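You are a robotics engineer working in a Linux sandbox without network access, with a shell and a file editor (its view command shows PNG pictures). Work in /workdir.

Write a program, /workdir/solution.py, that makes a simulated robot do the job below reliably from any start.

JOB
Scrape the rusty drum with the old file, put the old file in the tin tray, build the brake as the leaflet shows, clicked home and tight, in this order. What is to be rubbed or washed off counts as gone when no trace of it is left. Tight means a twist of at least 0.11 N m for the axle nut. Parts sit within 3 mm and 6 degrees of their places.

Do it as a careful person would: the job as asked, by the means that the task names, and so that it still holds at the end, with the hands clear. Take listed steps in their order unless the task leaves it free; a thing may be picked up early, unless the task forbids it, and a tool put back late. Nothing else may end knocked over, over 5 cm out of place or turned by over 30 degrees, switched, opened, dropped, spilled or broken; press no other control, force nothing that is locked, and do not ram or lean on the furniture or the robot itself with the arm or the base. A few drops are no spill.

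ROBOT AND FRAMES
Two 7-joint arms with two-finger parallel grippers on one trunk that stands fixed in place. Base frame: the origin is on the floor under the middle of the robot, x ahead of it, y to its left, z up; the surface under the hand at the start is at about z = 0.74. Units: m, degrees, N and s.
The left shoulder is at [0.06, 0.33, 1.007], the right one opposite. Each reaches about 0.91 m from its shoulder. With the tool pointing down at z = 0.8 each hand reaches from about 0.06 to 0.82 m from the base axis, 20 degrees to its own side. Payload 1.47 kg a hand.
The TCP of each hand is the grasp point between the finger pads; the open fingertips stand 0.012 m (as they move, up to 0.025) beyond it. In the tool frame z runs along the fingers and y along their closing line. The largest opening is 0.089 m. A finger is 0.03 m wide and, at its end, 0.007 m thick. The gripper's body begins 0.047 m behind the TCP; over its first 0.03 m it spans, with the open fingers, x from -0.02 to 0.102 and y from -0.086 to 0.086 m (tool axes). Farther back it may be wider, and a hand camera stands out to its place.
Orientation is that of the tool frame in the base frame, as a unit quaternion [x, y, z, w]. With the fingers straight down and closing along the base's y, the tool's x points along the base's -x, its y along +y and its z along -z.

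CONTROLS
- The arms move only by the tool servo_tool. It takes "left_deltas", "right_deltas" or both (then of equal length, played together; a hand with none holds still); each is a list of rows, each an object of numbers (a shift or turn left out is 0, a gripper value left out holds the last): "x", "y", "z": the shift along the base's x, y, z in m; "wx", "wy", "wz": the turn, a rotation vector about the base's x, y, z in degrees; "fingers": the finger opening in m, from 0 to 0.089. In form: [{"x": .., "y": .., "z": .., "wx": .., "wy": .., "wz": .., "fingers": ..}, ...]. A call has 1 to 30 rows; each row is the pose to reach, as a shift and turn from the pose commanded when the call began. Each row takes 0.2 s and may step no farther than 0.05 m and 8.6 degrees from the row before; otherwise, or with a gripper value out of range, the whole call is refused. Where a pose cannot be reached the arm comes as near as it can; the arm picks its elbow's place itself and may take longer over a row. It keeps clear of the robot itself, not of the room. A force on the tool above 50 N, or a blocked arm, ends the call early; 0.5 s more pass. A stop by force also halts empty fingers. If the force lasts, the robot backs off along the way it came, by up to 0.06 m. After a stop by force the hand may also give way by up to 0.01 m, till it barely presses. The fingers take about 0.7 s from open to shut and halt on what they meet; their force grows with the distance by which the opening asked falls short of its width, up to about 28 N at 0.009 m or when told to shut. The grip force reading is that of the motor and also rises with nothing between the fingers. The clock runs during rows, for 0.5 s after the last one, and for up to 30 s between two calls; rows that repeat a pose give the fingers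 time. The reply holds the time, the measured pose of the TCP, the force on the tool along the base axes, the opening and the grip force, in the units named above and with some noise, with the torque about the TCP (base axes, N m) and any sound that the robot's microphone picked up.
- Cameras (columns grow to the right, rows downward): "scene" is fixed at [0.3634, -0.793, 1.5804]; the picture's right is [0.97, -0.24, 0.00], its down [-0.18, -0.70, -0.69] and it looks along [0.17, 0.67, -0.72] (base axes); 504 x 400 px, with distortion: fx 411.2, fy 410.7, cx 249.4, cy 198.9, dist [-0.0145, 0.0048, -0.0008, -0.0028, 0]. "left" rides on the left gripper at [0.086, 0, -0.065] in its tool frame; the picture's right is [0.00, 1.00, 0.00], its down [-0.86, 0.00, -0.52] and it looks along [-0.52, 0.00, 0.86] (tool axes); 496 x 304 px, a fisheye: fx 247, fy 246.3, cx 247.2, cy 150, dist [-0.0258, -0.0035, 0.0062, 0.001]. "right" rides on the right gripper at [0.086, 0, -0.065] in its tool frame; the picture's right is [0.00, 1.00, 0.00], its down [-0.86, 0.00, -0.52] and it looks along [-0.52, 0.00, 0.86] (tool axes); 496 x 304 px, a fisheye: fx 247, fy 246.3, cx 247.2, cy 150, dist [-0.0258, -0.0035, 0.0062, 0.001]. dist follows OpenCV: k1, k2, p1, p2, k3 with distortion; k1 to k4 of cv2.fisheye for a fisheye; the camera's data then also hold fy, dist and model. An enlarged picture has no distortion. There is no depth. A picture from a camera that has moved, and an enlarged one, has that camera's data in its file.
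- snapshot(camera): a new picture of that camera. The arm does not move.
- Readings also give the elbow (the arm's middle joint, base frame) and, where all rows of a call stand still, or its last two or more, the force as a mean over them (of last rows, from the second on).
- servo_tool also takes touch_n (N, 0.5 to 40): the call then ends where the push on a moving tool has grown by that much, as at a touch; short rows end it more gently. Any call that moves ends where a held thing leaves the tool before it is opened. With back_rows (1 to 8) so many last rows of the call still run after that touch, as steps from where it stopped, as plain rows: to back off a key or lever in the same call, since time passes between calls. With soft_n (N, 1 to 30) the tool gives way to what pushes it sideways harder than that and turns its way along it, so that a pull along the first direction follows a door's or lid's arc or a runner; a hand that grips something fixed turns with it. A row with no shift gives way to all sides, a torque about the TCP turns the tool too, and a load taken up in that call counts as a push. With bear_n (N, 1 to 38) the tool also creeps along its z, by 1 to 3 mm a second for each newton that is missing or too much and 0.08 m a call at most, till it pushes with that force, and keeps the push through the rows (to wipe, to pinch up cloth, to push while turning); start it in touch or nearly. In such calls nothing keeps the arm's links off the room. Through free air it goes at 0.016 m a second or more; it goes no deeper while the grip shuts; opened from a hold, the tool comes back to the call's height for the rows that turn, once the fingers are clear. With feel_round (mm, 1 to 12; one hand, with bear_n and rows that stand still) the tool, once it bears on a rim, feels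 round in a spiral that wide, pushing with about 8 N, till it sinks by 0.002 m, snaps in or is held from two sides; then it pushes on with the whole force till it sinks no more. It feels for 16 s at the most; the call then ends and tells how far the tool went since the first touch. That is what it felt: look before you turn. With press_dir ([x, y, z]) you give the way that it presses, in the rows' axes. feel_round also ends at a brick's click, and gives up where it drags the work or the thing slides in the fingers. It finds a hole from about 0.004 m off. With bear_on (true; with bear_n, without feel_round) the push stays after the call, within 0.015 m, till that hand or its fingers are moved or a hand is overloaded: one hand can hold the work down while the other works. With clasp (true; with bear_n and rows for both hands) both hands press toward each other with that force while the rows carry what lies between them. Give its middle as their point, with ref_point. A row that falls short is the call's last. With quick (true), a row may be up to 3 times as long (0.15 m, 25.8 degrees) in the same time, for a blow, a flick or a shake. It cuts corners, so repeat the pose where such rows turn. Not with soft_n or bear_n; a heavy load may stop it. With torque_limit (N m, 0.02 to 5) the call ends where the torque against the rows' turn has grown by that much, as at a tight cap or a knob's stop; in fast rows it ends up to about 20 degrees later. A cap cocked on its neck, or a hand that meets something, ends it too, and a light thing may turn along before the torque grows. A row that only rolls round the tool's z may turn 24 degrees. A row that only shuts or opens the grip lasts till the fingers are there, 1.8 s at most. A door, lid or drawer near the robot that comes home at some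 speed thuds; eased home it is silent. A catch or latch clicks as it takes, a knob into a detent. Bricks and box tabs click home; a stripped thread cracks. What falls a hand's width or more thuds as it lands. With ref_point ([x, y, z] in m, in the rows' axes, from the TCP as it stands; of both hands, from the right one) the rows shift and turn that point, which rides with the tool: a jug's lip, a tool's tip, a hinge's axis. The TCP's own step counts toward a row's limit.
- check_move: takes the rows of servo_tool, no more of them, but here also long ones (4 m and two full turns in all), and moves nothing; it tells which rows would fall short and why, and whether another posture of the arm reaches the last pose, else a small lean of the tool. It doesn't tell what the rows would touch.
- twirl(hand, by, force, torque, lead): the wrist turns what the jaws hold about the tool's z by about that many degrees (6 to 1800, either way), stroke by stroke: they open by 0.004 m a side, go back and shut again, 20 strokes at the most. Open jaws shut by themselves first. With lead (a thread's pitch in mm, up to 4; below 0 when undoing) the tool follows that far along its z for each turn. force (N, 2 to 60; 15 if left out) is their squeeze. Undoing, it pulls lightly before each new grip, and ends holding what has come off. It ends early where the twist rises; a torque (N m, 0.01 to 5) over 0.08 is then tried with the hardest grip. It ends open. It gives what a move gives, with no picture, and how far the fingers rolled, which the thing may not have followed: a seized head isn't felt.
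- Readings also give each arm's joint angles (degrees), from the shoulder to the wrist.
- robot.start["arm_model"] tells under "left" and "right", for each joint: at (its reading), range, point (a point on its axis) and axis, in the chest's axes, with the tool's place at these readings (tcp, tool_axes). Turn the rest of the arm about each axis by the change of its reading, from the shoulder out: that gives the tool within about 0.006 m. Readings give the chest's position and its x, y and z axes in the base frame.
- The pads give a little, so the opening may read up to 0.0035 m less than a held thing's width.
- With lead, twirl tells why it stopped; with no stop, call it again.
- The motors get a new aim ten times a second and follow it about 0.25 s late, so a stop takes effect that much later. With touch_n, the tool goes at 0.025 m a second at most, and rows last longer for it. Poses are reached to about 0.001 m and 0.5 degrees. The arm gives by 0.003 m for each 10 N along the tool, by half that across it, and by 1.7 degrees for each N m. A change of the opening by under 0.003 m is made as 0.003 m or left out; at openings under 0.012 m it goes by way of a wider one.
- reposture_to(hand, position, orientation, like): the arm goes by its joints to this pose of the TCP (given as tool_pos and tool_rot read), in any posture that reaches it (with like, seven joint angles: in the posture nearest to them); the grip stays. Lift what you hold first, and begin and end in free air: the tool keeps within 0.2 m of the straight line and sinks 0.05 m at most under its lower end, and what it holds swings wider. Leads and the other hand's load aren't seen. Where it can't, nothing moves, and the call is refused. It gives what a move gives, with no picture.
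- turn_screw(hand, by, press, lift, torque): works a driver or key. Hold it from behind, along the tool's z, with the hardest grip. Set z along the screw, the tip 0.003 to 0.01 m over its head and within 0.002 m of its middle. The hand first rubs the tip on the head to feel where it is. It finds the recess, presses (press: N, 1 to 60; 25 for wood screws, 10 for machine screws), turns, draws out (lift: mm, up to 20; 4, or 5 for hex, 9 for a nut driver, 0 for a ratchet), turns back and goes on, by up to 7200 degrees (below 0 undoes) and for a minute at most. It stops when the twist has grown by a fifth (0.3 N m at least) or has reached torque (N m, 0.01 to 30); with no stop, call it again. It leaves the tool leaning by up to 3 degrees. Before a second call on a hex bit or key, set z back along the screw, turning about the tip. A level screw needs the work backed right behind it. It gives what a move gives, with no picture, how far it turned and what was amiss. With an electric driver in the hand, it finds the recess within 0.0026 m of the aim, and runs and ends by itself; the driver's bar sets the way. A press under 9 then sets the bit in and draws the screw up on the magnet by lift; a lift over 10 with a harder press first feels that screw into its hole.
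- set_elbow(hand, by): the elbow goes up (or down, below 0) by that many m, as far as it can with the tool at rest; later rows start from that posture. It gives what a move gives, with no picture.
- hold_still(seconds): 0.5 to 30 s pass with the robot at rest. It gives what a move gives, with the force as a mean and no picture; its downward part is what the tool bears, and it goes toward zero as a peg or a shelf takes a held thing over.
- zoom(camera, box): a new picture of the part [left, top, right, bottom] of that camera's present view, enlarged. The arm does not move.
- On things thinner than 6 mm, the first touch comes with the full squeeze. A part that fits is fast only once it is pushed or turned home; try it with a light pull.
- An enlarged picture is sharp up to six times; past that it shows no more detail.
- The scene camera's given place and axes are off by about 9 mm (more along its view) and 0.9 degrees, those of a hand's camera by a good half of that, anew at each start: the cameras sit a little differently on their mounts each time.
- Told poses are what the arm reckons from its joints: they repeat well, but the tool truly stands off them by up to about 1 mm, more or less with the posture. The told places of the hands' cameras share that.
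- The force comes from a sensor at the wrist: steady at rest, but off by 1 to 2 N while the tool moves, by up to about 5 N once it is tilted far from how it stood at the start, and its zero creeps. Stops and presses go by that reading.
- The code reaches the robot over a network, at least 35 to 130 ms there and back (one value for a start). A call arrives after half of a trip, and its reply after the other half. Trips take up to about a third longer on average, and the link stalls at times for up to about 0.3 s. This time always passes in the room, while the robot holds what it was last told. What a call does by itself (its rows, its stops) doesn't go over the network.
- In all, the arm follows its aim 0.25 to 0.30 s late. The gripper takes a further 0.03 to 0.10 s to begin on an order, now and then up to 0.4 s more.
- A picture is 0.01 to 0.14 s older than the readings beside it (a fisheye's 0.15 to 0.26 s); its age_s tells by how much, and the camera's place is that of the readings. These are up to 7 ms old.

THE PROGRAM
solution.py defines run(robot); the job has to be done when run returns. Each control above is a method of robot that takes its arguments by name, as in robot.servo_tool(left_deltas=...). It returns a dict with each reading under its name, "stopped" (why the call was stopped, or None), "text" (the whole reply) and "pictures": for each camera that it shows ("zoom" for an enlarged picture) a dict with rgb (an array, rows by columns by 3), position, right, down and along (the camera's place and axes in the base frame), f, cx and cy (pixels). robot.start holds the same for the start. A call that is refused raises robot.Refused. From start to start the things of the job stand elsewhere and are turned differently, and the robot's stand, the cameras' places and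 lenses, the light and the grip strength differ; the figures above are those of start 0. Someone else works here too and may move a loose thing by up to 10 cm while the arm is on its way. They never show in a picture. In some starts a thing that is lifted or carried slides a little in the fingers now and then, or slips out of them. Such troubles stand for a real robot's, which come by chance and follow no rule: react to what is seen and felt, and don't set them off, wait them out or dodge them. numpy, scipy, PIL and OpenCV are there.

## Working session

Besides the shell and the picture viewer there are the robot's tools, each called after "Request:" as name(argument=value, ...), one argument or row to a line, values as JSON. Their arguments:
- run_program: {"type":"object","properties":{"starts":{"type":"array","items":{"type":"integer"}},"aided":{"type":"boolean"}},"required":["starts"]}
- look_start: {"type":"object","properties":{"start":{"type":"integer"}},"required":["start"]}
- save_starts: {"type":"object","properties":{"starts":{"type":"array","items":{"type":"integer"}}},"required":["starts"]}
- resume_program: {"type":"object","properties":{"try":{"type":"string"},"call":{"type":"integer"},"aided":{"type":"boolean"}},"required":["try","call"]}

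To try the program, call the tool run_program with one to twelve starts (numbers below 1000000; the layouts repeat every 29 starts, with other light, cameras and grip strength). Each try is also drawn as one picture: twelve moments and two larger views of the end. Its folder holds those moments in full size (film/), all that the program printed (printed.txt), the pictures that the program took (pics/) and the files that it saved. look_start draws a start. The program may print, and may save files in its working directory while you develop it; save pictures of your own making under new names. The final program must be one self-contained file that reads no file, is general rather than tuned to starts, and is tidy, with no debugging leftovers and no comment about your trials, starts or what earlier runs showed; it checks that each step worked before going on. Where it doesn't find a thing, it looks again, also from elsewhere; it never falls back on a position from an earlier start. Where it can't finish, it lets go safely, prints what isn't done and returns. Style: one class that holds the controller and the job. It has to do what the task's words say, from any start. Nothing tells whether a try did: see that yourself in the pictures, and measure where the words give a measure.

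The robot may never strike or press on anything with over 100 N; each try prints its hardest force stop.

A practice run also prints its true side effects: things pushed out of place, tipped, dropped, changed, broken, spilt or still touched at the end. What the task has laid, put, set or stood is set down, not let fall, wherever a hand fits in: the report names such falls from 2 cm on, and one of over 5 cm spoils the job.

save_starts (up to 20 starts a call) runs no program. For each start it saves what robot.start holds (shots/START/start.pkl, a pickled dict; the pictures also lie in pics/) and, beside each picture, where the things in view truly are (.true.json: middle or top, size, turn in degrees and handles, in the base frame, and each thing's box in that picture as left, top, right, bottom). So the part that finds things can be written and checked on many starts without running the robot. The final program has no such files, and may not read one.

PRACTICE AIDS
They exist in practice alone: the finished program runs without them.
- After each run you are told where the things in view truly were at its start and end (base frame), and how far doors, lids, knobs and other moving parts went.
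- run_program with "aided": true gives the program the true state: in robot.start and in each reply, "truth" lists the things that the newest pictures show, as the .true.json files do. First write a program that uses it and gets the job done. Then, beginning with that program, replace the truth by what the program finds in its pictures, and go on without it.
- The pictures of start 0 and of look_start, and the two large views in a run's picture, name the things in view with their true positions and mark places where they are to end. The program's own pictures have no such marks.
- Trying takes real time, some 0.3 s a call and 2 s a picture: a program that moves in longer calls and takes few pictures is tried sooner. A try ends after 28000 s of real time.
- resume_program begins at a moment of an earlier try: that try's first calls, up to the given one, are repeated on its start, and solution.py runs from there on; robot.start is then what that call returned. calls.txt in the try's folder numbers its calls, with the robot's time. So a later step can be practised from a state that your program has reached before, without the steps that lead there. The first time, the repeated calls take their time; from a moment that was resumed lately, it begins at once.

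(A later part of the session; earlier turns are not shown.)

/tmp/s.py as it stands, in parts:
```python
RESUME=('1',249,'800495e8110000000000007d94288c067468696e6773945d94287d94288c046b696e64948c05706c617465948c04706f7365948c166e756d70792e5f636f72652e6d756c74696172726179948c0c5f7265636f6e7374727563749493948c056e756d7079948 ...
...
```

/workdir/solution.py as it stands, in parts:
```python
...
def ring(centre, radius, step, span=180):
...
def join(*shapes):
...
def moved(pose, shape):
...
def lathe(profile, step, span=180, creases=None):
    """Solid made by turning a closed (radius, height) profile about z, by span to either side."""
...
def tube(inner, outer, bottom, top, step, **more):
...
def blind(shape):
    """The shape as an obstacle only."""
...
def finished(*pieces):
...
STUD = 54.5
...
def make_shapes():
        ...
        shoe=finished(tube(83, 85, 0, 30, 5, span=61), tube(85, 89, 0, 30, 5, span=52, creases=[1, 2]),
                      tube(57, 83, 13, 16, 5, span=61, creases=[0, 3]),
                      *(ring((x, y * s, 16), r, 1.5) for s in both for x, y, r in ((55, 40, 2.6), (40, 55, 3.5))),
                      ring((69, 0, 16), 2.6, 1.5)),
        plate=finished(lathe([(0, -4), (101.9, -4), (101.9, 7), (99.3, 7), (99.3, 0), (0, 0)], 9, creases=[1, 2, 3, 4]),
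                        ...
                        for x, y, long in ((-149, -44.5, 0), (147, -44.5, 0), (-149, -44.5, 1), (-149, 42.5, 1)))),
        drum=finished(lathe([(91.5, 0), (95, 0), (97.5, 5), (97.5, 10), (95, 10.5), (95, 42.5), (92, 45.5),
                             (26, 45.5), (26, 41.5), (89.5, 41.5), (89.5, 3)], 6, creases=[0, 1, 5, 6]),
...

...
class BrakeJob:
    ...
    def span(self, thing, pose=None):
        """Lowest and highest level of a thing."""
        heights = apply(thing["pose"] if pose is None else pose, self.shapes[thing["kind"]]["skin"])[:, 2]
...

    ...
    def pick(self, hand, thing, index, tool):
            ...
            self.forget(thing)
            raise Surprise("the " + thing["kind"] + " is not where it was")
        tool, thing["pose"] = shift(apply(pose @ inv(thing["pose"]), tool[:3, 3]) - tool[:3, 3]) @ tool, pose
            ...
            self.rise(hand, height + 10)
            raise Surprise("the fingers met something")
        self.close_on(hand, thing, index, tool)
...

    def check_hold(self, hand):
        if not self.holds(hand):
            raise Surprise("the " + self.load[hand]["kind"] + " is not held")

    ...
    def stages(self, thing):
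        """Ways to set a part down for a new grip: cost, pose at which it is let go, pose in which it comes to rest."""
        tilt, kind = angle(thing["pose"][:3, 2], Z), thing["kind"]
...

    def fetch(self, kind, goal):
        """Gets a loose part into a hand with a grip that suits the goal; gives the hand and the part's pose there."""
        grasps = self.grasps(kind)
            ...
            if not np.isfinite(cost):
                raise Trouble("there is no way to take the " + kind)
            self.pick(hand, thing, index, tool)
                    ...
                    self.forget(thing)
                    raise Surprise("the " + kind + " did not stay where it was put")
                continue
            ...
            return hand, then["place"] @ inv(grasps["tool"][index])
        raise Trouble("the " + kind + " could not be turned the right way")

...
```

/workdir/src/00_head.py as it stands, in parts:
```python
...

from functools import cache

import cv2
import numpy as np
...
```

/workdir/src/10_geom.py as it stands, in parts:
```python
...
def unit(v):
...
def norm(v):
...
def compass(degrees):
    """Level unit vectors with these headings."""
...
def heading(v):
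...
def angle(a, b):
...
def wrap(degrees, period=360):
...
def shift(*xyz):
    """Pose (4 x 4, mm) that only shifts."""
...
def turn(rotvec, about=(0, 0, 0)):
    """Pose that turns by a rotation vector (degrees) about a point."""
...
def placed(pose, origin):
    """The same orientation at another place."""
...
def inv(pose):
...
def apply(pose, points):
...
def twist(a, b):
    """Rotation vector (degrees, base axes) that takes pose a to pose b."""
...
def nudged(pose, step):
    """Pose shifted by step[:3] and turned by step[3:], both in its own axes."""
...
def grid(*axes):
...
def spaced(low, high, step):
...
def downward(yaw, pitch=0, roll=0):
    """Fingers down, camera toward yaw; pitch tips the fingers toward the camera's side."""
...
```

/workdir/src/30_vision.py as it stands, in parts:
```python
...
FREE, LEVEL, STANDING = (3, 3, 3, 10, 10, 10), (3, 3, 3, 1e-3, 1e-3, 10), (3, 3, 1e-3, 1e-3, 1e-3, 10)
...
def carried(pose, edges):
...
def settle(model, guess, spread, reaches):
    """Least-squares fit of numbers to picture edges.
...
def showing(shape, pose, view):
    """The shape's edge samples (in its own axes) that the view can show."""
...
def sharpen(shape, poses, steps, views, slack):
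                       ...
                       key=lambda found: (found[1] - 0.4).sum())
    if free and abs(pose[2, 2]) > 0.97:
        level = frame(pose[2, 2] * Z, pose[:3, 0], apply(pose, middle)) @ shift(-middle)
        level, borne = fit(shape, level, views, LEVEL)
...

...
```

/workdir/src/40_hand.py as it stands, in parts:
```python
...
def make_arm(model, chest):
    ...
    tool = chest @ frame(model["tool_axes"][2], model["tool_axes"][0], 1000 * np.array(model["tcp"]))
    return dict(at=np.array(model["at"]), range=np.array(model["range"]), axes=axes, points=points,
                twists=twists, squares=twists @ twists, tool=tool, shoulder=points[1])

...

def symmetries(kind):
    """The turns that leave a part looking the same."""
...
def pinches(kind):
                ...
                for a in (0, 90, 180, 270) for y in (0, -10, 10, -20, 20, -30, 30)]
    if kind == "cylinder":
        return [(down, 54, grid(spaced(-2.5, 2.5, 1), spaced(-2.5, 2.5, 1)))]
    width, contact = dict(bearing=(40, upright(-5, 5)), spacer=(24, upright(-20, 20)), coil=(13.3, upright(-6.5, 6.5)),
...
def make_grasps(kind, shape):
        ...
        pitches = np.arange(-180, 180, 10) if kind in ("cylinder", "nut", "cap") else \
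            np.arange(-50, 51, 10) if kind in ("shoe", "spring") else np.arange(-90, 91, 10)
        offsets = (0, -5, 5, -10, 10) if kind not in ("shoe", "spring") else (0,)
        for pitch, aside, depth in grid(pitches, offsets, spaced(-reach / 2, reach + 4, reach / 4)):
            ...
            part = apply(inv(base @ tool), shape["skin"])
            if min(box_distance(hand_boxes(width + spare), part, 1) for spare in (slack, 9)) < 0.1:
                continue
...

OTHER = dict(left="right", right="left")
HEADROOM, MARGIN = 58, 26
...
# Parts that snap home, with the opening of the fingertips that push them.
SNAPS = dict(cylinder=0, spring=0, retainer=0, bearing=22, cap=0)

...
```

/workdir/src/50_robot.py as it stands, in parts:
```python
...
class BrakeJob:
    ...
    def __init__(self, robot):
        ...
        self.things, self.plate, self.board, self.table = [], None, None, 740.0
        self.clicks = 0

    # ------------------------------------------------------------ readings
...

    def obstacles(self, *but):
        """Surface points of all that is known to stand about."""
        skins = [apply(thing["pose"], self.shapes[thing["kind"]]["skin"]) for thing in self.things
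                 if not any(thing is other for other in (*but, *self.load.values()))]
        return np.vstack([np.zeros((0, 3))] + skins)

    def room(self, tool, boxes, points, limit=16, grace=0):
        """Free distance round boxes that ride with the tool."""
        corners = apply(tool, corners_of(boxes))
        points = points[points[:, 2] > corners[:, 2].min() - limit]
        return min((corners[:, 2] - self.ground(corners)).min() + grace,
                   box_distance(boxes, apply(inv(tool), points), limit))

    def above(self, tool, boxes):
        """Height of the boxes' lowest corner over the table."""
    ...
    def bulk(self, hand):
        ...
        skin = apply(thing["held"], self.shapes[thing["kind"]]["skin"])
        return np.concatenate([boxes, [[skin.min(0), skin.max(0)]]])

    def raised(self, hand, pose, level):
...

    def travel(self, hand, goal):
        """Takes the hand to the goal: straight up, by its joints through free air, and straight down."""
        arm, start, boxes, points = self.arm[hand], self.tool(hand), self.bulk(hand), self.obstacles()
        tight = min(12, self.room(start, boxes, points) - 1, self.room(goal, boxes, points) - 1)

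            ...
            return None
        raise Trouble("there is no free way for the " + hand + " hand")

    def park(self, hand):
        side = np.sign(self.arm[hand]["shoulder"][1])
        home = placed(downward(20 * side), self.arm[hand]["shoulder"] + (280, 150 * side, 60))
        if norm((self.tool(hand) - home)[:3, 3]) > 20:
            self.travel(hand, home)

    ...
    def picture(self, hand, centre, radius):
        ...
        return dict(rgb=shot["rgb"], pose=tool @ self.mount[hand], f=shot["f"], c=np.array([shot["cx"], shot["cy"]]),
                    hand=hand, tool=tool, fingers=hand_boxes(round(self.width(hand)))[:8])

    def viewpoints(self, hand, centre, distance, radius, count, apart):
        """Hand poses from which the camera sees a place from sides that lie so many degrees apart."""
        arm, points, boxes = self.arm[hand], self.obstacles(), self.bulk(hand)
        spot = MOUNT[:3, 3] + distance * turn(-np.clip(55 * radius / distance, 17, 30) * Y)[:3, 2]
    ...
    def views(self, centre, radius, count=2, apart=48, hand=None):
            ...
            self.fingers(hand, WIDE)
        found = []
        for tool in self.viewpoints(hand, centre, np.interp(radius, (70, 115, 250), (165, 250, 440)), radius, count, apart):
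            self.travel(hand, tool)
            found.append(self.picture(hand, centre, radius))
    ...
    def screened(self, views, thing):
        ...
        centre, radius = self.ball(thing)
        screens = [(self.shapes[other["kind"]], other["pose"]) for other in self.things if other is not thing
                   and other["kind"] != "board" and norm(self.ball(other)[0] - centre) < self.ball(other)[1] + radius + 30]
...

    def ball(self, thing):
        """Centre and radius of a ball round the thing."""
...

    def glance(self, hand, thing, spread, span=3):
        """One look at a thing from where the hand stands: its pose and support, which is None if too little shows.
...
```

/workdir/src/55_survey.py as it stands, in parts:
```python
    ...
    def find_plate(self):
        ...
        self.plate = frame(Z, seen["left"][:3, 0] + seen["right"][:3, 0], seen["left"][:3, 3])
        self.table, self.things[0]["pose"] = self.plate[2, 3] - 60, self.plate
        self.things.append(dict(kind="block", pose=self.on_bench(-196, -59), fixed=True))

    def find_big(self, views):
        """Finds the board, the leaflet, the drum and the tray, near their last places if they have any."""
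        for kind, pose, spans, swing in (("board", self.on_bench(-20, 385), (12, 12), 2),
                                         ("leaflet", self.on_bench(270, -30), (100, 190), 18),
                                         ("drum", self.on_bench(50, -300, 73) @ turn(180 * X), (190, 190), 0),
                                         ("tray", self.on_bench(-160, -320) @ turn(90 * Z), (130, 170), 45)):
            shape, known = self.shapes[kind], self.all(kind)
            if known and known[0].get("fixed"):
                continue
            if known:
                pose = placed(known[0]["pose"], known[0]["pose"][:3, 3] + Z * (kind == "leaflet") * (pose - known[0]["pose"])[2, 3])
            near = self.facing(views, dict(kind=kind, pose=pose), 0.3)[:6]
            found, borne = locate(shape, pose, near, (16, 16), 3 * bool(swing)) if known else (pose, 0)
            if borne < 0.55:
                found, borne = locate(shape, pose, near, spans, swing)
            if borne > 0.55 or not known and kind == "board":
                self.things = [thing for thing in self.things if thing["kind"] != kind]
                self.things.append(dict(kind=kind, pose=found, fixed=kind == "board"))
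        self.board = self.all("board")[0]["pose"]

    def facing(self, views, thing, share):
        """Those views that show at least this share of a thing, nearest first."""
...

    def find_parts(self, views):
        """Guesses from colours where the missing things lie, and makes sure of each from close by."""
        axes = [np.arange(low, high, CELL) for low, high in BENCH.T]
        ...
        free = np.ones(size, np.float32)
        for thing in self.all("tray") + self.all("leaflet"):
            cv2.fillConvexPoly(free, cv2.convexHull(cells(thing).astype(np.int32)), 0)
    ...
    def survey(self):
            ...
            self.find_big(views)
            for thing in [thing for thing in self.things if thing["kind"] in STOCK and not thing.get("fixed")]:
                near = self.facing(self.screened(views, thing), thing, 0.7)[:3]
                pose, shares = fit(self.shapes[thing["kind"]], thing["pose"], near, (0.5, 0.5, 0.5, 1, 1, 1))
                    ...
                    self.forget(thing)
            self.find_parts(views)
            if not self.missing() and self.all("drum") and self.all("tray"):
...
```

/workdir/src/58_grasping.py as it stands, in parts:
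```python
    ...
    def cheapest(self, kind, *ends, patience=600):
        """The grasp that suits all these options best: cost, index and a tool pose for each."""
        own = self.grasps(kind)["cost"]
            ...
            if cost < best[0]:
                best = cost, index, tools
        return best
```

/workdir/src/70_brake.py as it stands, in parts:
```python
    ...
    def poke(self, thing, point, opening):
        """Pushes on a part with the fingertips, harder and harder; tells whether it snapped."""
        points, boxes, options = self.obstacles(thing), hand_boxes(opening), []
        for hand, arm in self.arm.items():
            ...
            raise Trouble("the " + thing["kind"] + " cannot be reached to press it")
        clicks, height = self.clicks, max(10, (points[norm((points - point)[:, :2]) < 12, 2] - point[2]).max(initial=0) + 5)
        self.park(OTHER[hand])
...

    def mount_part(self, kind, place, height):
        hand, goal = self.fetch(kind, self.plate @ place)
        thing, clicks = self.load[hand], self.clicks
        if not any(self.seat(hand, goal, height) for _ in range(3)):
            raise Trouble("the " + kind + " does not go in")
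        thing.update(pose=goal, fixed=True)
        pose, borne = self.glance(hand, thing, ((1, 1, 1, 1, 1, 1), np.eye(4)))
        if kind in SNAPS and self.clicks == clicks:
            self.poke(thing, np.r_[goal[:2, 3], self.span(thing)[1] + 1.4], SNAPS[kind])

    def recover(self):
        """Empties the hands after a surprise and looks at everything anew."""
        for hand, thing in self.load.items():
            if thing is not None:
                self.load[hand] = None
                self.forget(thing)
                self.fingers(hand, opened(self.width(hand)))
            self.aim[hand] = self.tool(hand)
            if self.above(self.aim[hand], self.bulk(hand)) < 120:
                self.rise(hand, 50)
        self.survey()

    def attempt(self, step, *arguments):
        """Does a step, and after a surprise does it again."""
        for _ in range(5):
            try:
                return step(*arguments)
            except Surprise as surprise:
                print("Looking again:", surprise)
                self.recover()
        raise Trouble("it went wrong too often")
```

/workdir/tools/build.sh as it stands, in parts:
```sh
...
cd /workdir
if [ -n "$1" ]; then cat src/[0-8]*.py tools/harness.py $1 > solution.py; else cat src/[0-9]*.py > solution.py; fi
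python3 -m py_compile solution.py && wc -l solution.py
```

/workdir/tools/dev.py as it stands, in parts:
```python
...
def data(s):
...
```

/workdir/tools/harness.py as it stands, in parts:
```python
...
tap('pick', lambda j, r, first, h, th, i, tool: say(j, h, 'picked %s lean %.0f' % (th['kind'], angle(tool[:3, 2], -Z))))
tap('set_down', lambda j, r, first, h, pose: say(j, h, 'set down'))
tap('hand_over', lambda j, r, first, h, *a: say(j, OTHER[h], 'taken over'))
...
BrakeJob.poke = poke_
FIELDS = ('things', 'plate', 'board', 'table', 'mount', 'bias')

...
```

View /workdir/view/a.png

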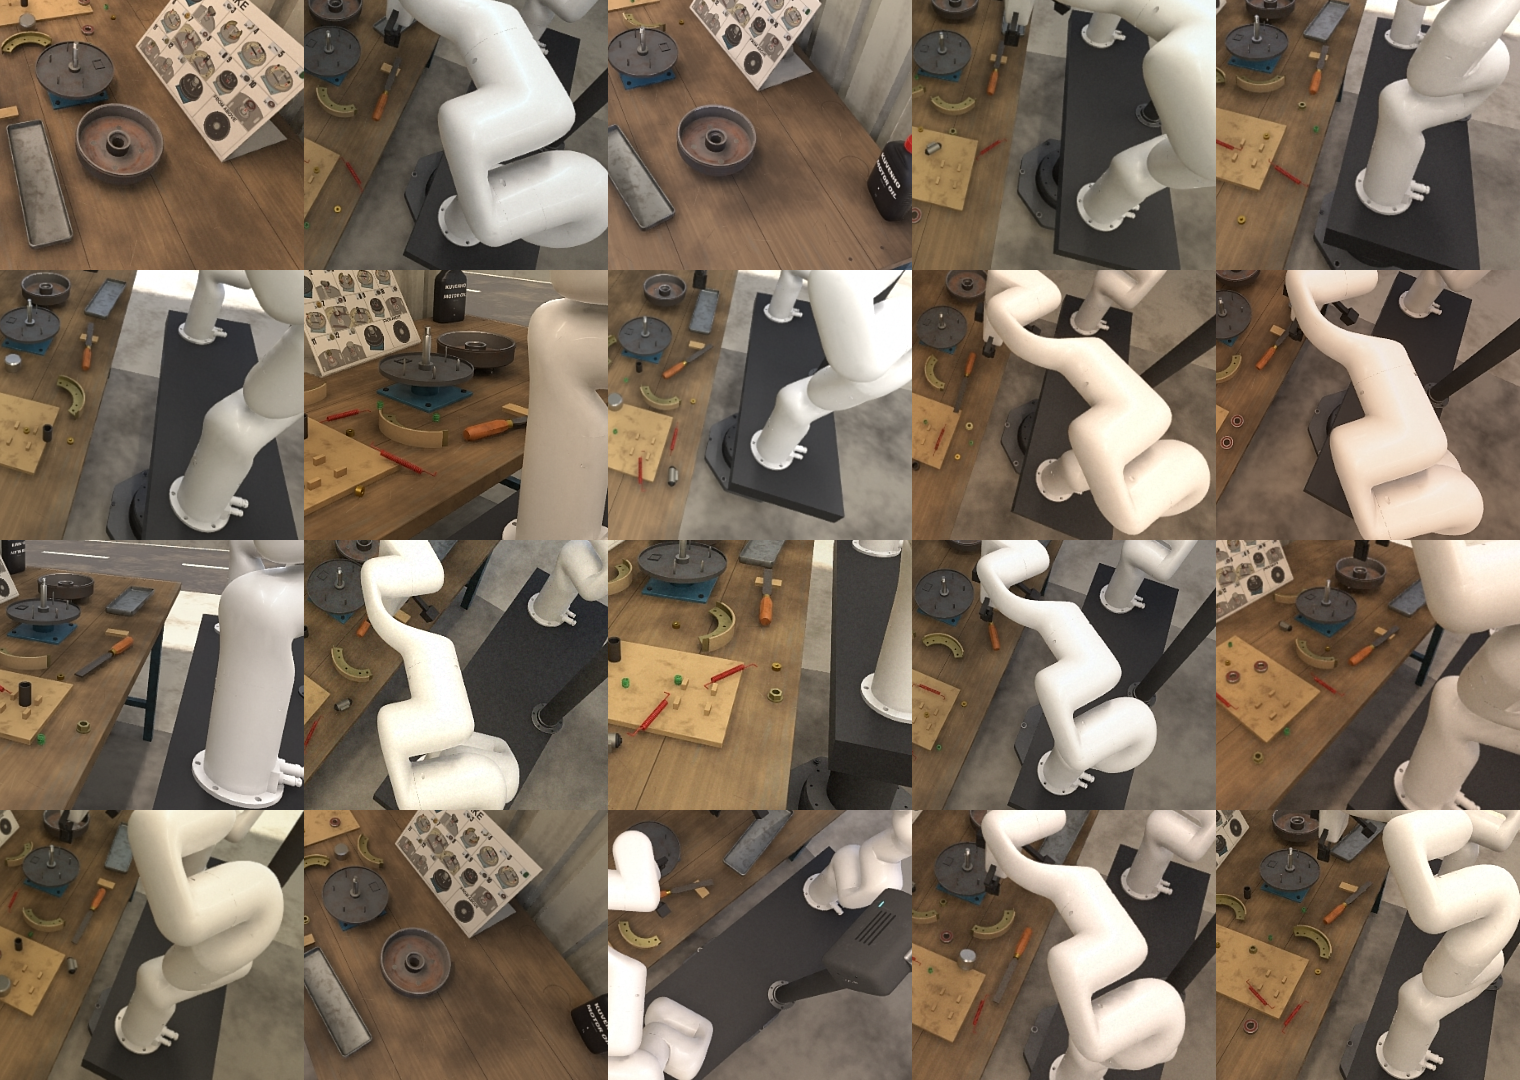

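```bash
cd /workdir && python3 - <<'E'
exec(open('tools/dev.py').read())
ims=[]
for s in (0,1,4,7,8,10):
    d=data(s); tags=sorted(set(e['tag'] for e in d['log'])); 
    if s==0: print(tags)
    vs=[e['view'] for e in d['log'] if 'drum' in e['tag']]
    if vs: ims.append(np.ascontiguousarray(vs[0]['rgb'][...,::-1]))
print(len(ims))
if ims: save(ims,3)
E
ls runs/01[0-4]_start0/pics | grep -c zoom
```

```text
['bearing', 'cal', 'cap', 'coil', 'cylinder', 'drum', 'file', 'nut', 'retainer', 'shoe', 'spacer', 'spring', 'start', 'tile']
6
(992, 1488, 3)
80
```

View /workdir/view/a.png

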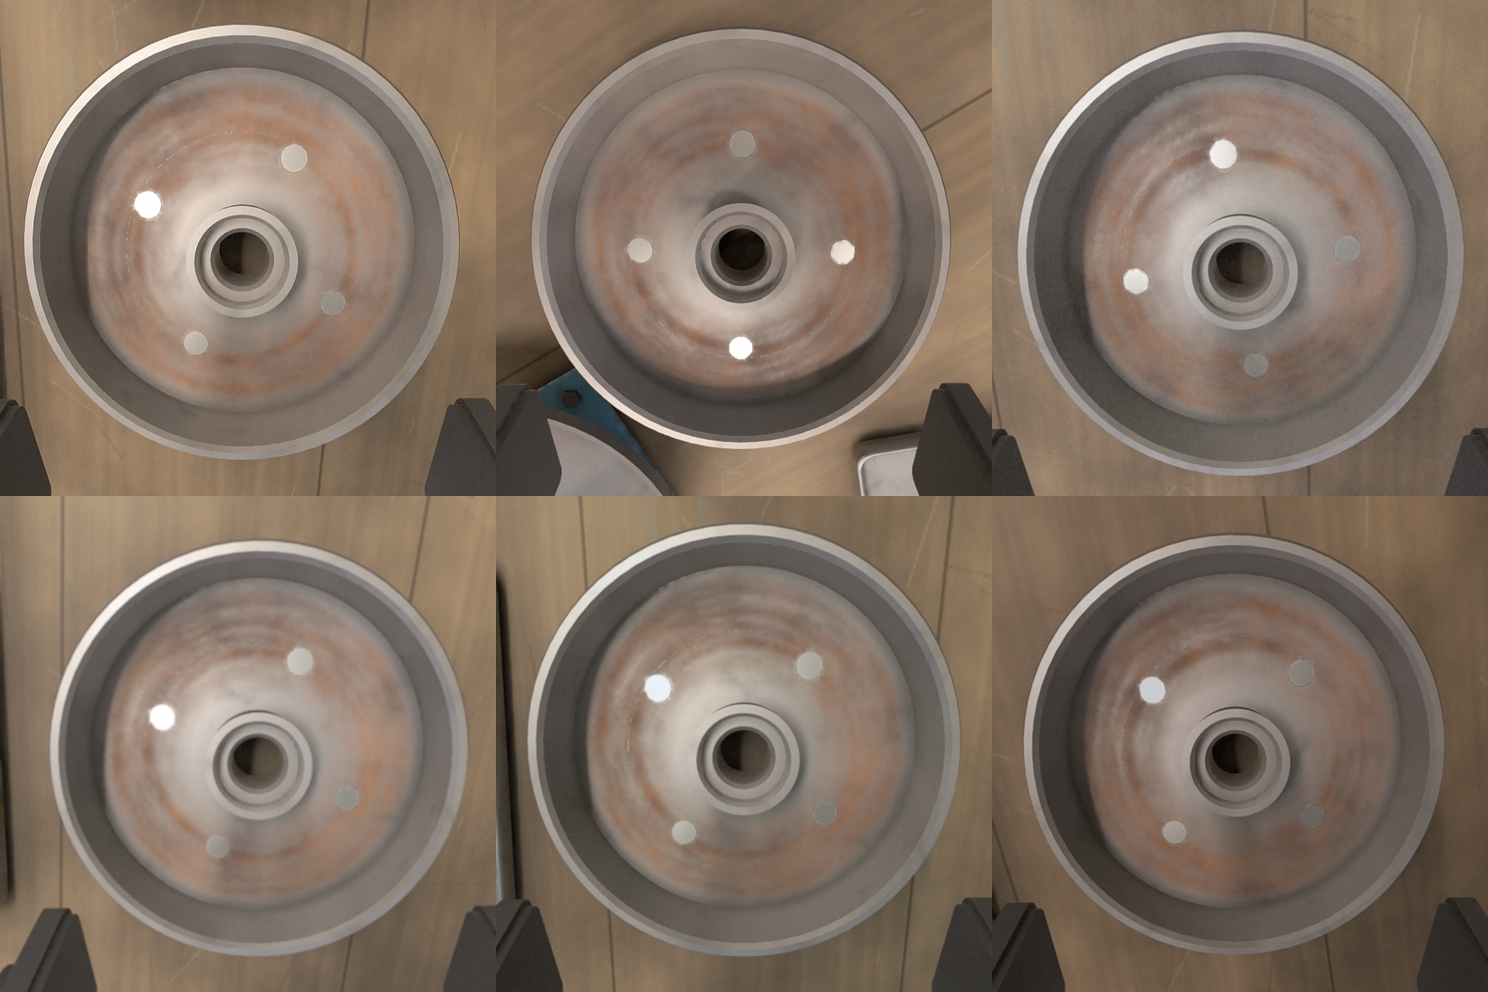

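```bash
cd /workdir && python3 - <<'E'
def edit(p,*pairs):
    s=open(p).read()
    for a,b in pairs:
        if isinstance(a,tuple):
            i=s.index(a[0]); k=s.index(a[1],i) if a[1] else len(s); s=s[:i]+b+s[k:]
        else:
            assert a in s,(p,a); s=s.replace(a,b)
    open(p,'w').write(s)
open('tools/ed.py','w').write('''def edit(p,*pairs):
    p='/workdir/'+p; s=open(p).read()
    for a,b in pairs:
        if isinstance(a,tuple):
            i=s.index(a[0]); k=s.index(a[1],i) if a[1] else len(s); s=s[:i]+b+s[k:]
        else:
            assert a in s,(p,a); s=s.replace(a,b)
    open(p,'w').write(s)
''')
edit('src/20_shapes.py',
 ('tube(57, 83, 13, 16, 5, span=61, creases=[0, 3])','tube(57, 83, 13.2, 16.8, 5, span=61, creases=[0, 3])'),
 ('ring((x, y * s, 16), r, 1.5)','ring((x, y * s, 16.8), r, 1.5)'),('ring((69, 0, 16), 2.6, 1.5)','ring((69, 0, 16.8), 2.6, 1.5)'),
 ('''    return dict(
        bearing=''','''    drum = join(lathe([(91.5, 0), (95, 0), (97.5, 5), (97.5, 10), (95, 10.5), (95, 42.5), (92, 45.5), (26, 45.5),
                       (26, 41.5), (89.5, 41.5), (89.5, 3)], 6, creases=[0, 1, 5, 6]),
                lathe([(26, 11), (26, 61), (23.5, 61.5), (23.5, 66.2), (22.8, 67), (21.4, 67), (20.2, 66), (20.2, 61),
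                       (13.4, 61), (13.4, 21), (20.2, 21), (20.2, 12.5), (22, 11)], 3, creases=[0, 3, 5, 8, 9, 12]))
    stud = join(lathe([(0, 45.5), (4.8, 45.5), (4.8, 72), (4.1, 73), (0, 73)], 2, creases=[3]), ring(41 * Z, 6.5, 2))
    studs = join(*(moved(shift(STUD * out), stud) for out in compass(np.arange(4) * 90.0)))
    return dict(
        drum=finished(drum, studs), studs=finished(blind(drum), studs),
        bearing='''),
 (('        drum=finished(lathe([(91.5','    )\n' ),''))
print(open('src/20_shapes.py').read()[-700:])
E
```

```text
), (1, 210, 297), 12)),
                         blind(block((50, -210, 0), (210, 210, 80), 24))),
        file=finished(moved(frame(X, Y), lathe([(0, -125), (7, -125), (12, -118), (12, -51), (9, -33), (8, -33), (8, -21),
                                                (0, -21)], 3, creases=[1, 5, 6])),
                      block((-5, -10, -2), (125, 10, 2), 5), blind(block((-21, -6, -2), (-5, 6, 2), 5))),
        tray=finished(loop(149, 44.5, 19, 6), loop(146.5, 42, 19, 6),
                      *(blind(block((x, y, 0), (x + 2 + 296 * long, y + 89 - 87 * long, 20), 6))
                        for x, y, long in ((-149, -44.5, 0), (147, -44.5, 0), (-149, -44.5, 1), (-149, 42.5, 1)))),
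    )
```

```bash
cd /workdir && cat > /tmp/e.py <<'E'
exec(open('/workdir/tools/ed.py').read())
edit('src/30_vision.py',('abs(pose[2, 2]) > 0.97','abs(pose[2, 2]) > 0.8'),('frame(pose[2, 2] * Z, pose[:3, 0], apply(pose, middle))','frame(pose[2, 2] * Z, pose[:3, 0], apply(pose, middle))'))
edit('src/40_hand.py',
 ('''    if kind == "cylinder":
        return [(down, 54''','''    if kind == "file":
        return [(shift(x, 0, 0) @ downward(side), width, grid(spaced(*ends, 2) - x, (-1.5, 0, 1.5)) * [np.cos(np.radians(side)), 1])
                for places, width, ends in (((12, 27, 42, 60), 20, (-5, 125)), ((-67, -90), 24, (-118, -51)))
                for x in places for side in (0, 180)]
    if kind == "cylinder":
        return [(down, 54'''),
 ('''np.arange(-50, 51, 10) if kind in ("shoe", "spring") else''','''np.arange(-50, 51, 10) if kind in LONG else'''),
 ('''if kind not in ("shoe", "spring") else (0,)''','''if kind not in LONG else (0,)'''),
 ('''            if min(box_distance(hand_boxes(width + spare), part, 1) for spare in (slack, 9)) < 0.1:''',
  '''            if min(box_distance(hand_boxes(width + spare), part - deeper * Z, 1)
                   for spare, deeper in ((slack, 0), (9, 1.5))) < 0.1:'''),
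 ('''def symmetries(kind):''','''LONG = ("shoe", "spring", "file")


def symmetries(kind):'''),
 ('''OTHER = dict(''','''def file_grip(slant):
    """The tool's pose on the file's handle, with the file slanting this much from the fingers toward the camera."""
    return shift(-50.3, 0, 0) @ downward(0, 90 - slant) @ shift(8, 0, -16.5)


def stud_grip(out, way, side):
    """The tool's pose, pointing this way, on the drum's stud that lies toward out; side is the camera's, along z."""
    tool = drawn_back(frame(way, side * Z, STUD * out), fingertip(9) - 10)
    return lifted(tool, 48.5 - apply(tool, corners_of(hand_boxes(9)[:1]))[:, 2].min())


def roll_over():
    """The drum's pose at each degree as it is tipped over toward x, from open side up to studs up.

    Early on it is drawn back as well, so that it stays within reach of both arms.
    """
    rim, poses = np.array([(60, 0, 73), (92, 0, 46), (95, 0, 43), (97.5, 0, 10), (97.5, 0, 5), (95, 0, 0)]), [OPEN_UP]
    for _ in range(180):
        points = apply(poses[-1], rim)
        poses.append(turn(Y, points[apply(turn(Y / 2), points)[:, 2].argmin()]) @ poses[-1])
    return np.array([shift(-np.interp(tilt, (6, 38), (0, 75)) * X) @ pose for tilt, pose in enumerate(poses)])


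OPEN_UP = shift(73 * Z) @ turn(180 * X)
OTHER = dict('''))

edit('src/50_robot.py',
 (('    def obstacles(self','    def room(self'),'''    def obstacles(self, *but):
        """Surface points of all that is known to stand about."""
        for hand, thing in self.load.items():
            if thing is not None:
                thing["pose"] = self.tool(hand) @ thing["held"]
        return np.vstack([apply(thing["pose"], self.shapes[thing["kind"]]["skin"]) for thing in self.things
                          if not any(thing is other for other in but)])

    def surroundings(self, hand):
        """All that this hand and its load have to keep clear of."""
        other = OTHER[hand]
        return np.vstack([self.obstacles(self.load[hand]), apply(self.tool(other), hand_frame(round(self.width(other))))])

'''),
 ('''        return np.concatenate([boxes, [[skin.min(0), skin.max(0)]]])
''','''        slices = np.array_split(skin[np.argsort(skin[:, np.ptp(skin, axis=0).argmax()])], 6)
        return np.concatenate([boxes, [[piece.min(0), piece.max(0)] for piece in slices]])

    def easiest(self, hand, paths, costs, boxes, points, margin=1.2):
        """Those of the paths (rows of tool poses) that are free and in reach, as (cost, index), the easiest first."""
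        arm, paths = self.arm[hand], np.array(paths)
        costs = costs + strain(arm, paths).max(1)
        costs[(np.abs(np.diff(wrist_turn(arm, paths))) > 150).any(1)] = np.inf
        for i in np.argsort(costs)[:np.isfinite(costs).sum()]:
            if all(self.room(tool, boxes, points, margin + 1) > margin for tool in paths[i]) \\
                    and all(posture(arm, tool) is not None for tool in paths[i]):
                yield costs[i], i

    def choose(self, what, *arguments):
        """Index of the easiest path."""
        for _, index in self.easiest(*arguments):
            return index
        raise Trouble("there is no way to " + what)
'''),
 ('def travel(self, hand, goal):','def travel(self, hand, goal, detour=True):'),
 ('self.tool(hand), self.bulk(hand), self.obstacles()\n        tight','self.tool(hand), self.bulk(hand), self.surroundings(hand)\n        tight'),
 ('''        raise Trouble("there is no free way for the " + hand + " hand")

    def park(self, hand):
''','''        if not detour:
            raise Trouble("there is no free way for the " + hand + " hand")
        self.park(hand)
        return self.travel(hand, goal, False)

    def park(self, hand):
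'''),
 ('''            self.travel(hand, home)''','''            self.travel(hand, home, False)'''),
 ('''hand=hand, tool=tool, fingers=hand_boxes(round(self.width(hand)))[:8])''','''tool=tool, fingers=hand_boxes(round(self.width(hand)))[:8], hand=hand)'''),
 ('arm, points, boxes = self.arm[hand], self.obstacles(), self.bulk(hand)','arm, points, boxes = self.arm[hand], self.surroundings(hand), self.bulk(hand)'),
 ('''        found = []
        for tool in self.viewpoints(hand, centre, np.interp(radius, (70, 115, 250), (165, 250, 440)), radius, count, apart):
''','''        found, distance = [], np.interp(radius, (70, 115, 250), (165, 250, 440))
        for tool in self.viewpoints(hand, centre, distance if self.load[hand] is None else max(distance, 340), radius, count, apart):
'''),
 (('        screens = [(self.shapes[other','    def ball(self'),'''        loads = {hand: load for hand, load in self.load.items() if load is not None and load is not thing}
        screens = [(self.shapes[other["kind"]], other["pose"]) for other in self.things
                   if other["kind"] != "board" and not any(other is one for one in (thing, *self.load.values()))
                   and norm(self.ball(other)[0] - centre) < self.ball(other)[1] + radius + 30]
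        return [dict(view, screens=screens + [(self.shapes[load["kind"]], view["tool"] @ load["held"])
                                              for hand, load in loads.items() if hand == view["hand"]]) for view in views]

'''),
 (('    def glance(self',None),'''    def glance(self, hand, thing, limits, axes=np.eye(4), span=3, swing=0):
        """One look at a thing from where the hand stands: its pose and support, which is None if too little shows.

        It is sought within the span, and within the swing about the y axis of the axes;
        limits tell how far off it is likely to be along and about these axes.
        """
        shape, pose, (centre, radius) = self.shapes[thing["kind"]], thing["pose"], self.ball(thing)
        (view,) = self.screened([self.picture(hand, centre, min(radius, 100) + 9 + span)], thing)
        shown = showing(shape, pose, view)
        if len(shown) < 20:
            return pose, None
        shifts = grid(*(spaced(-span, span, 1) if limit > 0.45 else [0] for limit in limits[:3])) @ axes[:3, :3].T
        poses = [turn(a * axes[:3, 1], axes[:3, 3]) @ pose for a in np.unique(spaced(-swing, swing, 100 / radius))]
        start = search(shape, poses, shifts, [view], 1, 1, shown)[0]
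        axes = placed(axes, centre)
        step = settle(lambda s: [(view, carried(nudged(axes, s) @ inv(axes) @ pose, shown))],
                      np.r_[apply(inv(axes) @ start, shape["middle"]), twist(pose, start) @ axes[:3, :3]], limits,
                      (2, 1.3, 0.9, 0.6, 0.35, 0.2))
        pose = nudged(axes, step) @ inv(axes) @ pose
        return pose, support(view, carried(pose, shown)).mean()
'''))

edit('src/55_survey.py',
 ('''        self.table, self.things[0]["pose"] = self.plate[2, 3] - 60, self.plate
''','''        self.table = sheet[2, 3] = self.plate[2, 3] - 60
        self.things[0]["pose"] = self.plate
'''),
 (('    def find_big(self','    def facing(self'),'''    def find_big(self, views):
        """Finds the board, the leaflet, the drum and the tray, near their last places if they have any."""
        spot = self.on_bench(50, -320)
        for kind, poses, spans, swing in (("board", [self.on_bench(-20, 385)], (12, 12), 2),
                                          ("leaflet", [self.on_bench(270, -30)], (100, 190), 18),
                                          ("drum", [spot @ OPEN_UP, spot], (190, 210), 0),
                                          ("tray", [self.on_bench(-160, -320) @ turn(90 * Z)], (130, 170), 45)):
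            known = self.all(kind)
            if any(thing.get("fixed") for thing in known):
                continue
            for places, span, spin in ([thing["pose"] for thing in known], (16, 16), min(swing, 3)), (poses, spans, swing):
                pose, borne = max((locate(self.shapes[kind], pose, self.facing(views, dict(kind=kind, pose=pose), 0.3)[:6],
                                          span, spin) for pose in places), key=lambda found: found[1], default=(None, 0))
                if borne > 0.55 or kind == "board" and places:
                    self.things = [thing for thing in self.things if thing["kind"] != kind]
                    self.things.append(dict(kind=kind, pose=pose, fixed=kind == "board"))
                    break
        self.board = self.all("board")[0]["pose"]

'''),
 ('''    def find_parts(self, views):
        """Guesses from colours where the missing things lie, and makes sure of each from close by."""''',
  '''    def examine_big(self, kind, radius, swing):
        """Makes sure of where the drum or the tray stands."""
        (thing,) = self.all(kind)
        views = self.screened(self.views(self.ball(thing)[0], radius, 2, 30, "right"), thing)
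        pose, borne = locate(self.shapes[kind], thing["pose"], views, (30, 30), swing) if views else (None, 0)
        if borne < 0.55:
            raise Surprise("the " + kind + " is not where it was")
        if kind == "drum":
            turned = [pose @ turn(yaw * Z) for yaw in np.arange(-45, 45, 1.5)]
            pose = fit(self.shapes[kind], search(self.shapes["studs"], turned, np.zeros((1, 3)), views, 1.5, 1)[0],
                       views, STANDING)[0]
        thing["pose"] = pose
        return thing

    def find_parts(self, views, skipped):
        """Guesses from colours where the missing things lie, and makes sure of each from close by."""'''),
 ('for thing in self.all("tray") + self.all("leaflet"):','for thing in skipped:'),
 ('''self.things if thing["kind"] in STOCK and not thing.get("fixed")]:''','''self.things if thing["kind"] in STOCK and not thing.get("fixed")
                          and not any(thing is load for load in self.load.values())]:'''),
 ('self.find_parts(views)','self.find_parts(views, self.all("leaflet") + self.all("tray") * (not any(aside)))'))

edit('src/58_grasping.py',
 ('"""The grasp that suits all these options best: cost, index and a tool pose for each."""','"""The grasp that suits all these options best: cost, grip and a tool pose for each."""'),
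 ('best = cost, index, tools','best = cost, self.grasps(kind)["tool"][index], tools'))
E
python3 /tmp/e.py
cat > src/60_handling.py <<'E'

    # ------------------------------------------------------------ handling parts
    # A grip is the tool's pose in a thing's axes; a load's "held" is its pose in the tool's axes.

    def span(self, thing):
        """Lowest and highest level of a thing."""
        heights = apply(thing["pose"], self.shapes[thing["kind"]]["skin"])[:, 2]
        return heights.min(), heights.max()

    def holds(self, hand):
        return self.load[hand] is not None and -5.5 < self.width(hand) - self.grasps(self.load[hand]["kind"])["width"] < 2.5

    def check_hold(self, hand):
        if not self.holds(hand):
            raise Surprise("the " + self.load[hand]["kind"] + " is not held")

    def reach(self, hand, tool):
        """Goes the last bit to a grasp, minding touches, and backs off if the fingers meet something early."""
        start = self.tool(hand)
        self.move(hand, tool, touch_n=4)
        if norm((self.tool(hand) - tool)[:3, 3]) > 3.5:
            self.move(hand, start)
            raise Surprise("the fingers met something")

    def close_on(self, hand, thing, grip, tool):
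        """Shuts the fingers on a thing that was planned to be taken with this grip and tool pose."""
        self.fingers(hand, 0)
        thing["held"] = shift(apply(inv(self.tool(hand)), tool[:3, 3]) * [1, 0, 1]) @ inv(grip)
        self.load[hand] = thing

    def let_go(self, hand, spare=5):
        thing, self.load[hand] = self.load[hand], None
        thing["pose"] = self.tool(hand) @ thing["held"]
        self.fingers(hand, opened(self.grasps(thing["kind"])["width"], spare))

    def pick(self, hand, thing, grip, tool):
        """Takes a thing with this grip; a last look from just above corrects the tool pose."""
        width = self.grasps(thing["kind"])["width"]
        height = max(18, self.span(thing)[1] + 8 - apply(tool, corners_of(hand_boxes(width)[:1]))[:, 2].min())
        self.park(OTHER[hand])
        self.fingers(hand, opened(width))
        self.travel(hand, lifted(tool, height))
        pose, borne = self.glance(hand, thing, (2, 2, 0.3, 0.01, 0.01, 2))
        if borne is not None and borne < 0.5:
            self.forget(thing)
            raise Surprise("the " + thing["kind"] + " is not where it was")
        tool, thing["pose"] = placed(tool, apply(pose @ inv(thing["pose"]), tool[:3, 3])), pose
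        self.align(hand, lifted(tool, height))
        self.reach(hand, tool)
        self.close_on(hand, thing, grip, tool)
        self.rise(hand, 30)
        self.check_hold(hand)

    def check_load(self, hand):
        """Looks how the load truly sits between the fingers; it may have slid or swung."""
        thing = self.load[hand]
        for span, swing, limits in (3, 0, (1.5, 0.4, 1, 0.5, 4, 0.5)), (12, 20, (8, 0.4, 8, 0.5, 15, 0.5)):
            self.check_hold(hand)
            thing["pose"] = self.tool(hand) @ thing["held"]
            pose, borne = self.glance(hand, thing, limits, self.tool(hand), span, swing)
            if borne is None:
                return
            if borne > 0.5:
                thing["held"] = inv(self.tool(hand)) @ pose
                return

    def set_down(self, hand, release, rest):
        """Lets the load go at this pose, or where it first touches, and looks how it came to rest."""
        thing = self.load[hand]
        self.travel(hand, lifted(release @ inv(thing["held"]), 25))
        self.check_load(hand)
        self.move(hand, lifted(release @ inv(thing["held"]), 8))
        self.move(hand, lifted(release @ inv(thing["held"]), -4), touch_n=2)
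        self.let_go(hand, 9)
        self.rise(hand, 45)
        thing.update(pose=rest, doubtful=False)
        if not self.examine(thing, 12):
            self.forget(thing)
            raise Surprise("the " + thing["kind"] + " did not stay where it was put")

    def stages(self, thing, hand):
        """Ways to set a part down for a new grip: cost, pose at which it is let go, pose in which it comes to rest."""
        tilt, kind = angle(thing["pose"][:3, 2], Z), thing["kind"]
        ways = [(0, 0, 0)]
        if kind == "spring":
            ways = [(12, max(tilt, 90), max(tilt, 90))]
        elif tilt > 45 and kind not in LONG:
            ways = [(0, 0, 0), (0.6, 20, 0), (0.6, -20, 0), (7, 90, 90), (7.5, 105, 90), (12, tilt, tilt)]
            ways += [(1.5, 40, 0), (1.5, -40, 0)] * (kind in ("bearing", "retainer", "nut"))
        spots = self.plate[:3, 3] + grid(np.arange(-230, 151, 10), np.arange(-60, 481, 10), [0])
        spots[:, 2] = self.ground(spots)
        spots = spots[norm((spots - self.plate[:3, 3])[:, :2]) > 150]
        shoulder, others = self.arm[hand]["shoulder"], KDTree(self.obstacles(thing)[::2, :2])
        awkward = ((norm((spots - shoulder)[:, :2]) - 510) / 90) ** 2
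        inward = heading(shoulder - spots.mean(0))
        for cost, release, rest in ways:
            for yaw in range(0, 360, 45) if kind in LONG else (0, 60, -60):
                poses = [turn((inward + yaw) * Z) @ turn(a * Y) for a in (release, rest)]
                skins = [apply(pose, self.shapes[kind]["skin"]) for pose in poses]
                bases = [np.r_[skin[:, :2].mean(0), skin[:, 2].min()] for skin in skins]
                footprint = np.unique(np.round((skins[1] - bases[1])[:, :2] / 8), axis=0) * 8
                free = others.query(spots[:, None, :2] + footprint, distance_upper_bound=60)[0].min(1).clip(1, 60)
                rating = np.where(free > 11, awkward + 60 / free, np.inf)
                if np.isfinite(rating.min()):
                    yield (cost + 0.3 * rating.min(),
                           *(shift(spots[rating.argmin()] - base) @ pose for base, pose in zip(bases, poses)))

    def put_aside(self, hand):
        """Sets the load down on a free spot."""
        thing = self.load[hand]
        grasps, points = self.grasps(thing["kind"]), self.obstacles(thing)
        ways = [(cost, release @ spin, rest) for cost, release, rest in self.stages(thing, hand) for spin in grasps["spins"]]
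        paths = [[lifted(release @ inv(thing["held"]), height) for height in (3, 30)] for _, release, _ in ways]
        best = self.choose("set the " + thing["kind"] + " down", hand, paths, np.array([way[0] for way in ways]),
                           hand_boxes(opened(grasps["width"])), points)
        self.set_down(hand, *ways[best][1:])

    def meeting(self, grips):
        """Where in the air a part is best passed between hands that hold it with these grips."""
        left, right = grips["left"][:3, 2], grips["right"][:3, 2]
        across = unit(right - left) if norm(right - left) > 0.1 else grips["left"][:3, 0]
        own = inv(frame(across, left + right + 0.01 * grips["left"][:3, 0]))
        poses = np.array([shift(x, y, self.table + 230) @ turn(yaw * Z) @ turn(tilt * Y) @ frame(Y, -Z) @ own
                          for x, y, yaw, tilt in grid(self.plate[0, 3] + [-170, -130], (-60, 0, 60), (-40, -20, 0, 20, 40),
                                                      np.arange(-180, 180, 20))])
        cost = sum(strain(self.arm[hand], poses @ grip) for hand, grip in grips.items())
        for i in np.argsort(cost)[:12]:
            if np.isfinite(cost[i]) and all(posture(self.arm[hand], drawn_back(poses[i] @ grip, back)) is not None
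                                            for hand, grip in grips.items() for back in (0, 130)):
                return cost[i], poses[i]
        return np.inf, None

    def ranked(self, kind, end, count=60):
        """The best grasps under these options, as (cost, grip, tool pose)."""
        grasps, (bound, work_out), found = self.grasps(kind), end, []
        for index in np.argsort(grasps["cost"] + bound)[:min(6 * count, np.isfinite(bound).sum())]:
            cost, tool = work_out(index)
            if tool is not None:
                found.append((cost + grasps["cost"][index], grasps["tool"][index], tool))
        return sorted(found, key=lambda option: option[0])[:count]

    def passing(self, kind, giver, gives, takes):
        """The cheapest pair of ranked grasps that lets the giver pass a part to the other hand, and where."""
        wide, best = opened(self.grasps(kind)["width"]), (np.inf, None, None, None)
        for give, take in sorted(((g, t) for g in gives for t in takes), key=lambda pair: pair[0][0] + pair[1][0]):
            cost = give[0] + take[0]
            if cost + 2.5 > best[0]:
                break
            if all(hands_apart(drawn_back(give[1], one), wide, drawn_back(take[1], other), wide) > 4
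                   for one, other in ((0, 0), (0, 20), (20, 0), (0, 50), (50, 0))):
                more, pose = self.meeting({giver: give[1], OTHER[giver]: take[1]})
                if cost + more < best[0]:
                    best = cost + more, give, take, pose
        return best

    def hand_over(self, giver, grip, pose):
        """Passes the giver's load, held at this pose, to the other hand, which takes it with this grip."""
        taker, thing, tool = OTHER[giver], self.load[giver], pose @ grip
        wide = opened(self.grasps(thing["kind"])["width"])
        self.travel(giver, pose @ inv(thing["held"]))
        self.check_load(giver)
        self.align(giver, pose @ inv(thing["held"]))
        self.fingers(taker, wide)
        self.travel(taker, drawn_back(tool, 130))
        self.check_hold(giver)
        self.align(taker, drawn_back(tool, 40))
        self.reach(taker, tool)
        self.load[giver] = None
        self.close_on(taker, thing, grip, tool)
        self.fingers(giver, wide)
        self.follow({giver: between(self.aim[giver], drawn_back(self.aim[giver], 110), 20)})
        self.park(giver)
        self.check_hold(taker)

    def plans(self, thing, goal):
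        """Ways to get a part to its goal: cost, the first hand, its grip and tool pose, and what comes then."""
        kind, points, best = thing["kind"], self.obstacles(thing), np.inf
        takes = {hand: self.options(hand, kind, thing["pose"], points, 9) for hand in self.arm}
        puts = {hand: self.options(hand, kind, goal, points, 5) for hand in self.arm}
        hands = [hand for hand in self.arm if np.isfinite(takes[hand][0]).any()]
        for hand in hands if not thing.get("doubtful") else ():
            cost, grip, tools = self.cheapest(kind, takes[hand], puts[hand])
            if grip is not None:
                best = min(best, cost)
                yield cost, hand, grip, tools[0], dict(place=tools[1] @ inv(grip))
        for extra, release, rest, hand in sorted(((*stage, hand) for hand in hands for stage in self.stages(thing, hand)),
                                                 key=lambda stage: stage[0]):
            if extra + 3.5 > best:
                break
            cost, grip, tools = self.cheapest(kind, takes[hand], self.options(hand, kind, release, points, 5))
            if grip is not None and 0.3 * cost + extra + 3 < best:
                after = min(self.cheapest(kind, self.options(then, kind, rest, points, 9), puts[then])[0] for then in self.arm)
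                best = min(best, cost := 0.3 * cost + extra + 1.5 + min(after, 25))
                yield cost, hand, grip, tools[0], dict(release=tools[1] @ inv(grip), rest=rest)
        for hand in hands if best > 9 else ():
            cost, give, take, pose = self.passing(kind, hand, self.ranked(kind, takes[hand]), self.ranked(kind, puts[OTHER[hand]]))
            if pose is not None:
                yield cost + 2, hand, *give[1:], dict(meeting=pose, grip=take[1], place=take[2] @ inv(take[1]))

    def fetch(self, kind, goal):
        """Gets a loose part into a hand with a grip that suits the goal; gives the hand and the part's pose there."""
        for _ in range(5):
            loose = [thing for thing in self.all(kind) if not thing.get("fixed")]
            astray = [thing for thing in loose if norm((self.ball(thing)[0] - goal[:3, 3])[:2]) < 170
                      and self.span(thing)[1] > self.plate[2, 3]]
            plans = [(thing, *plan) for thing in astray or loose for plan in self.plans(thing, goal)]
            if not plans:
                raise Trouble("there is no way to take the " + kind)
            thing, _, hand, grip, tool, then = min(plans, key=lambda plan: plan[1])
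            self.pick(hand, thing, grip, tool)
            if "release" in then:
                self.set_down(hand, **then)
                continue
            if "meeting" in then:
                self.hand_over(hand, then["grip"], then["meeting"])
                hand = OTHER[hand]
            return hand, then["place"]
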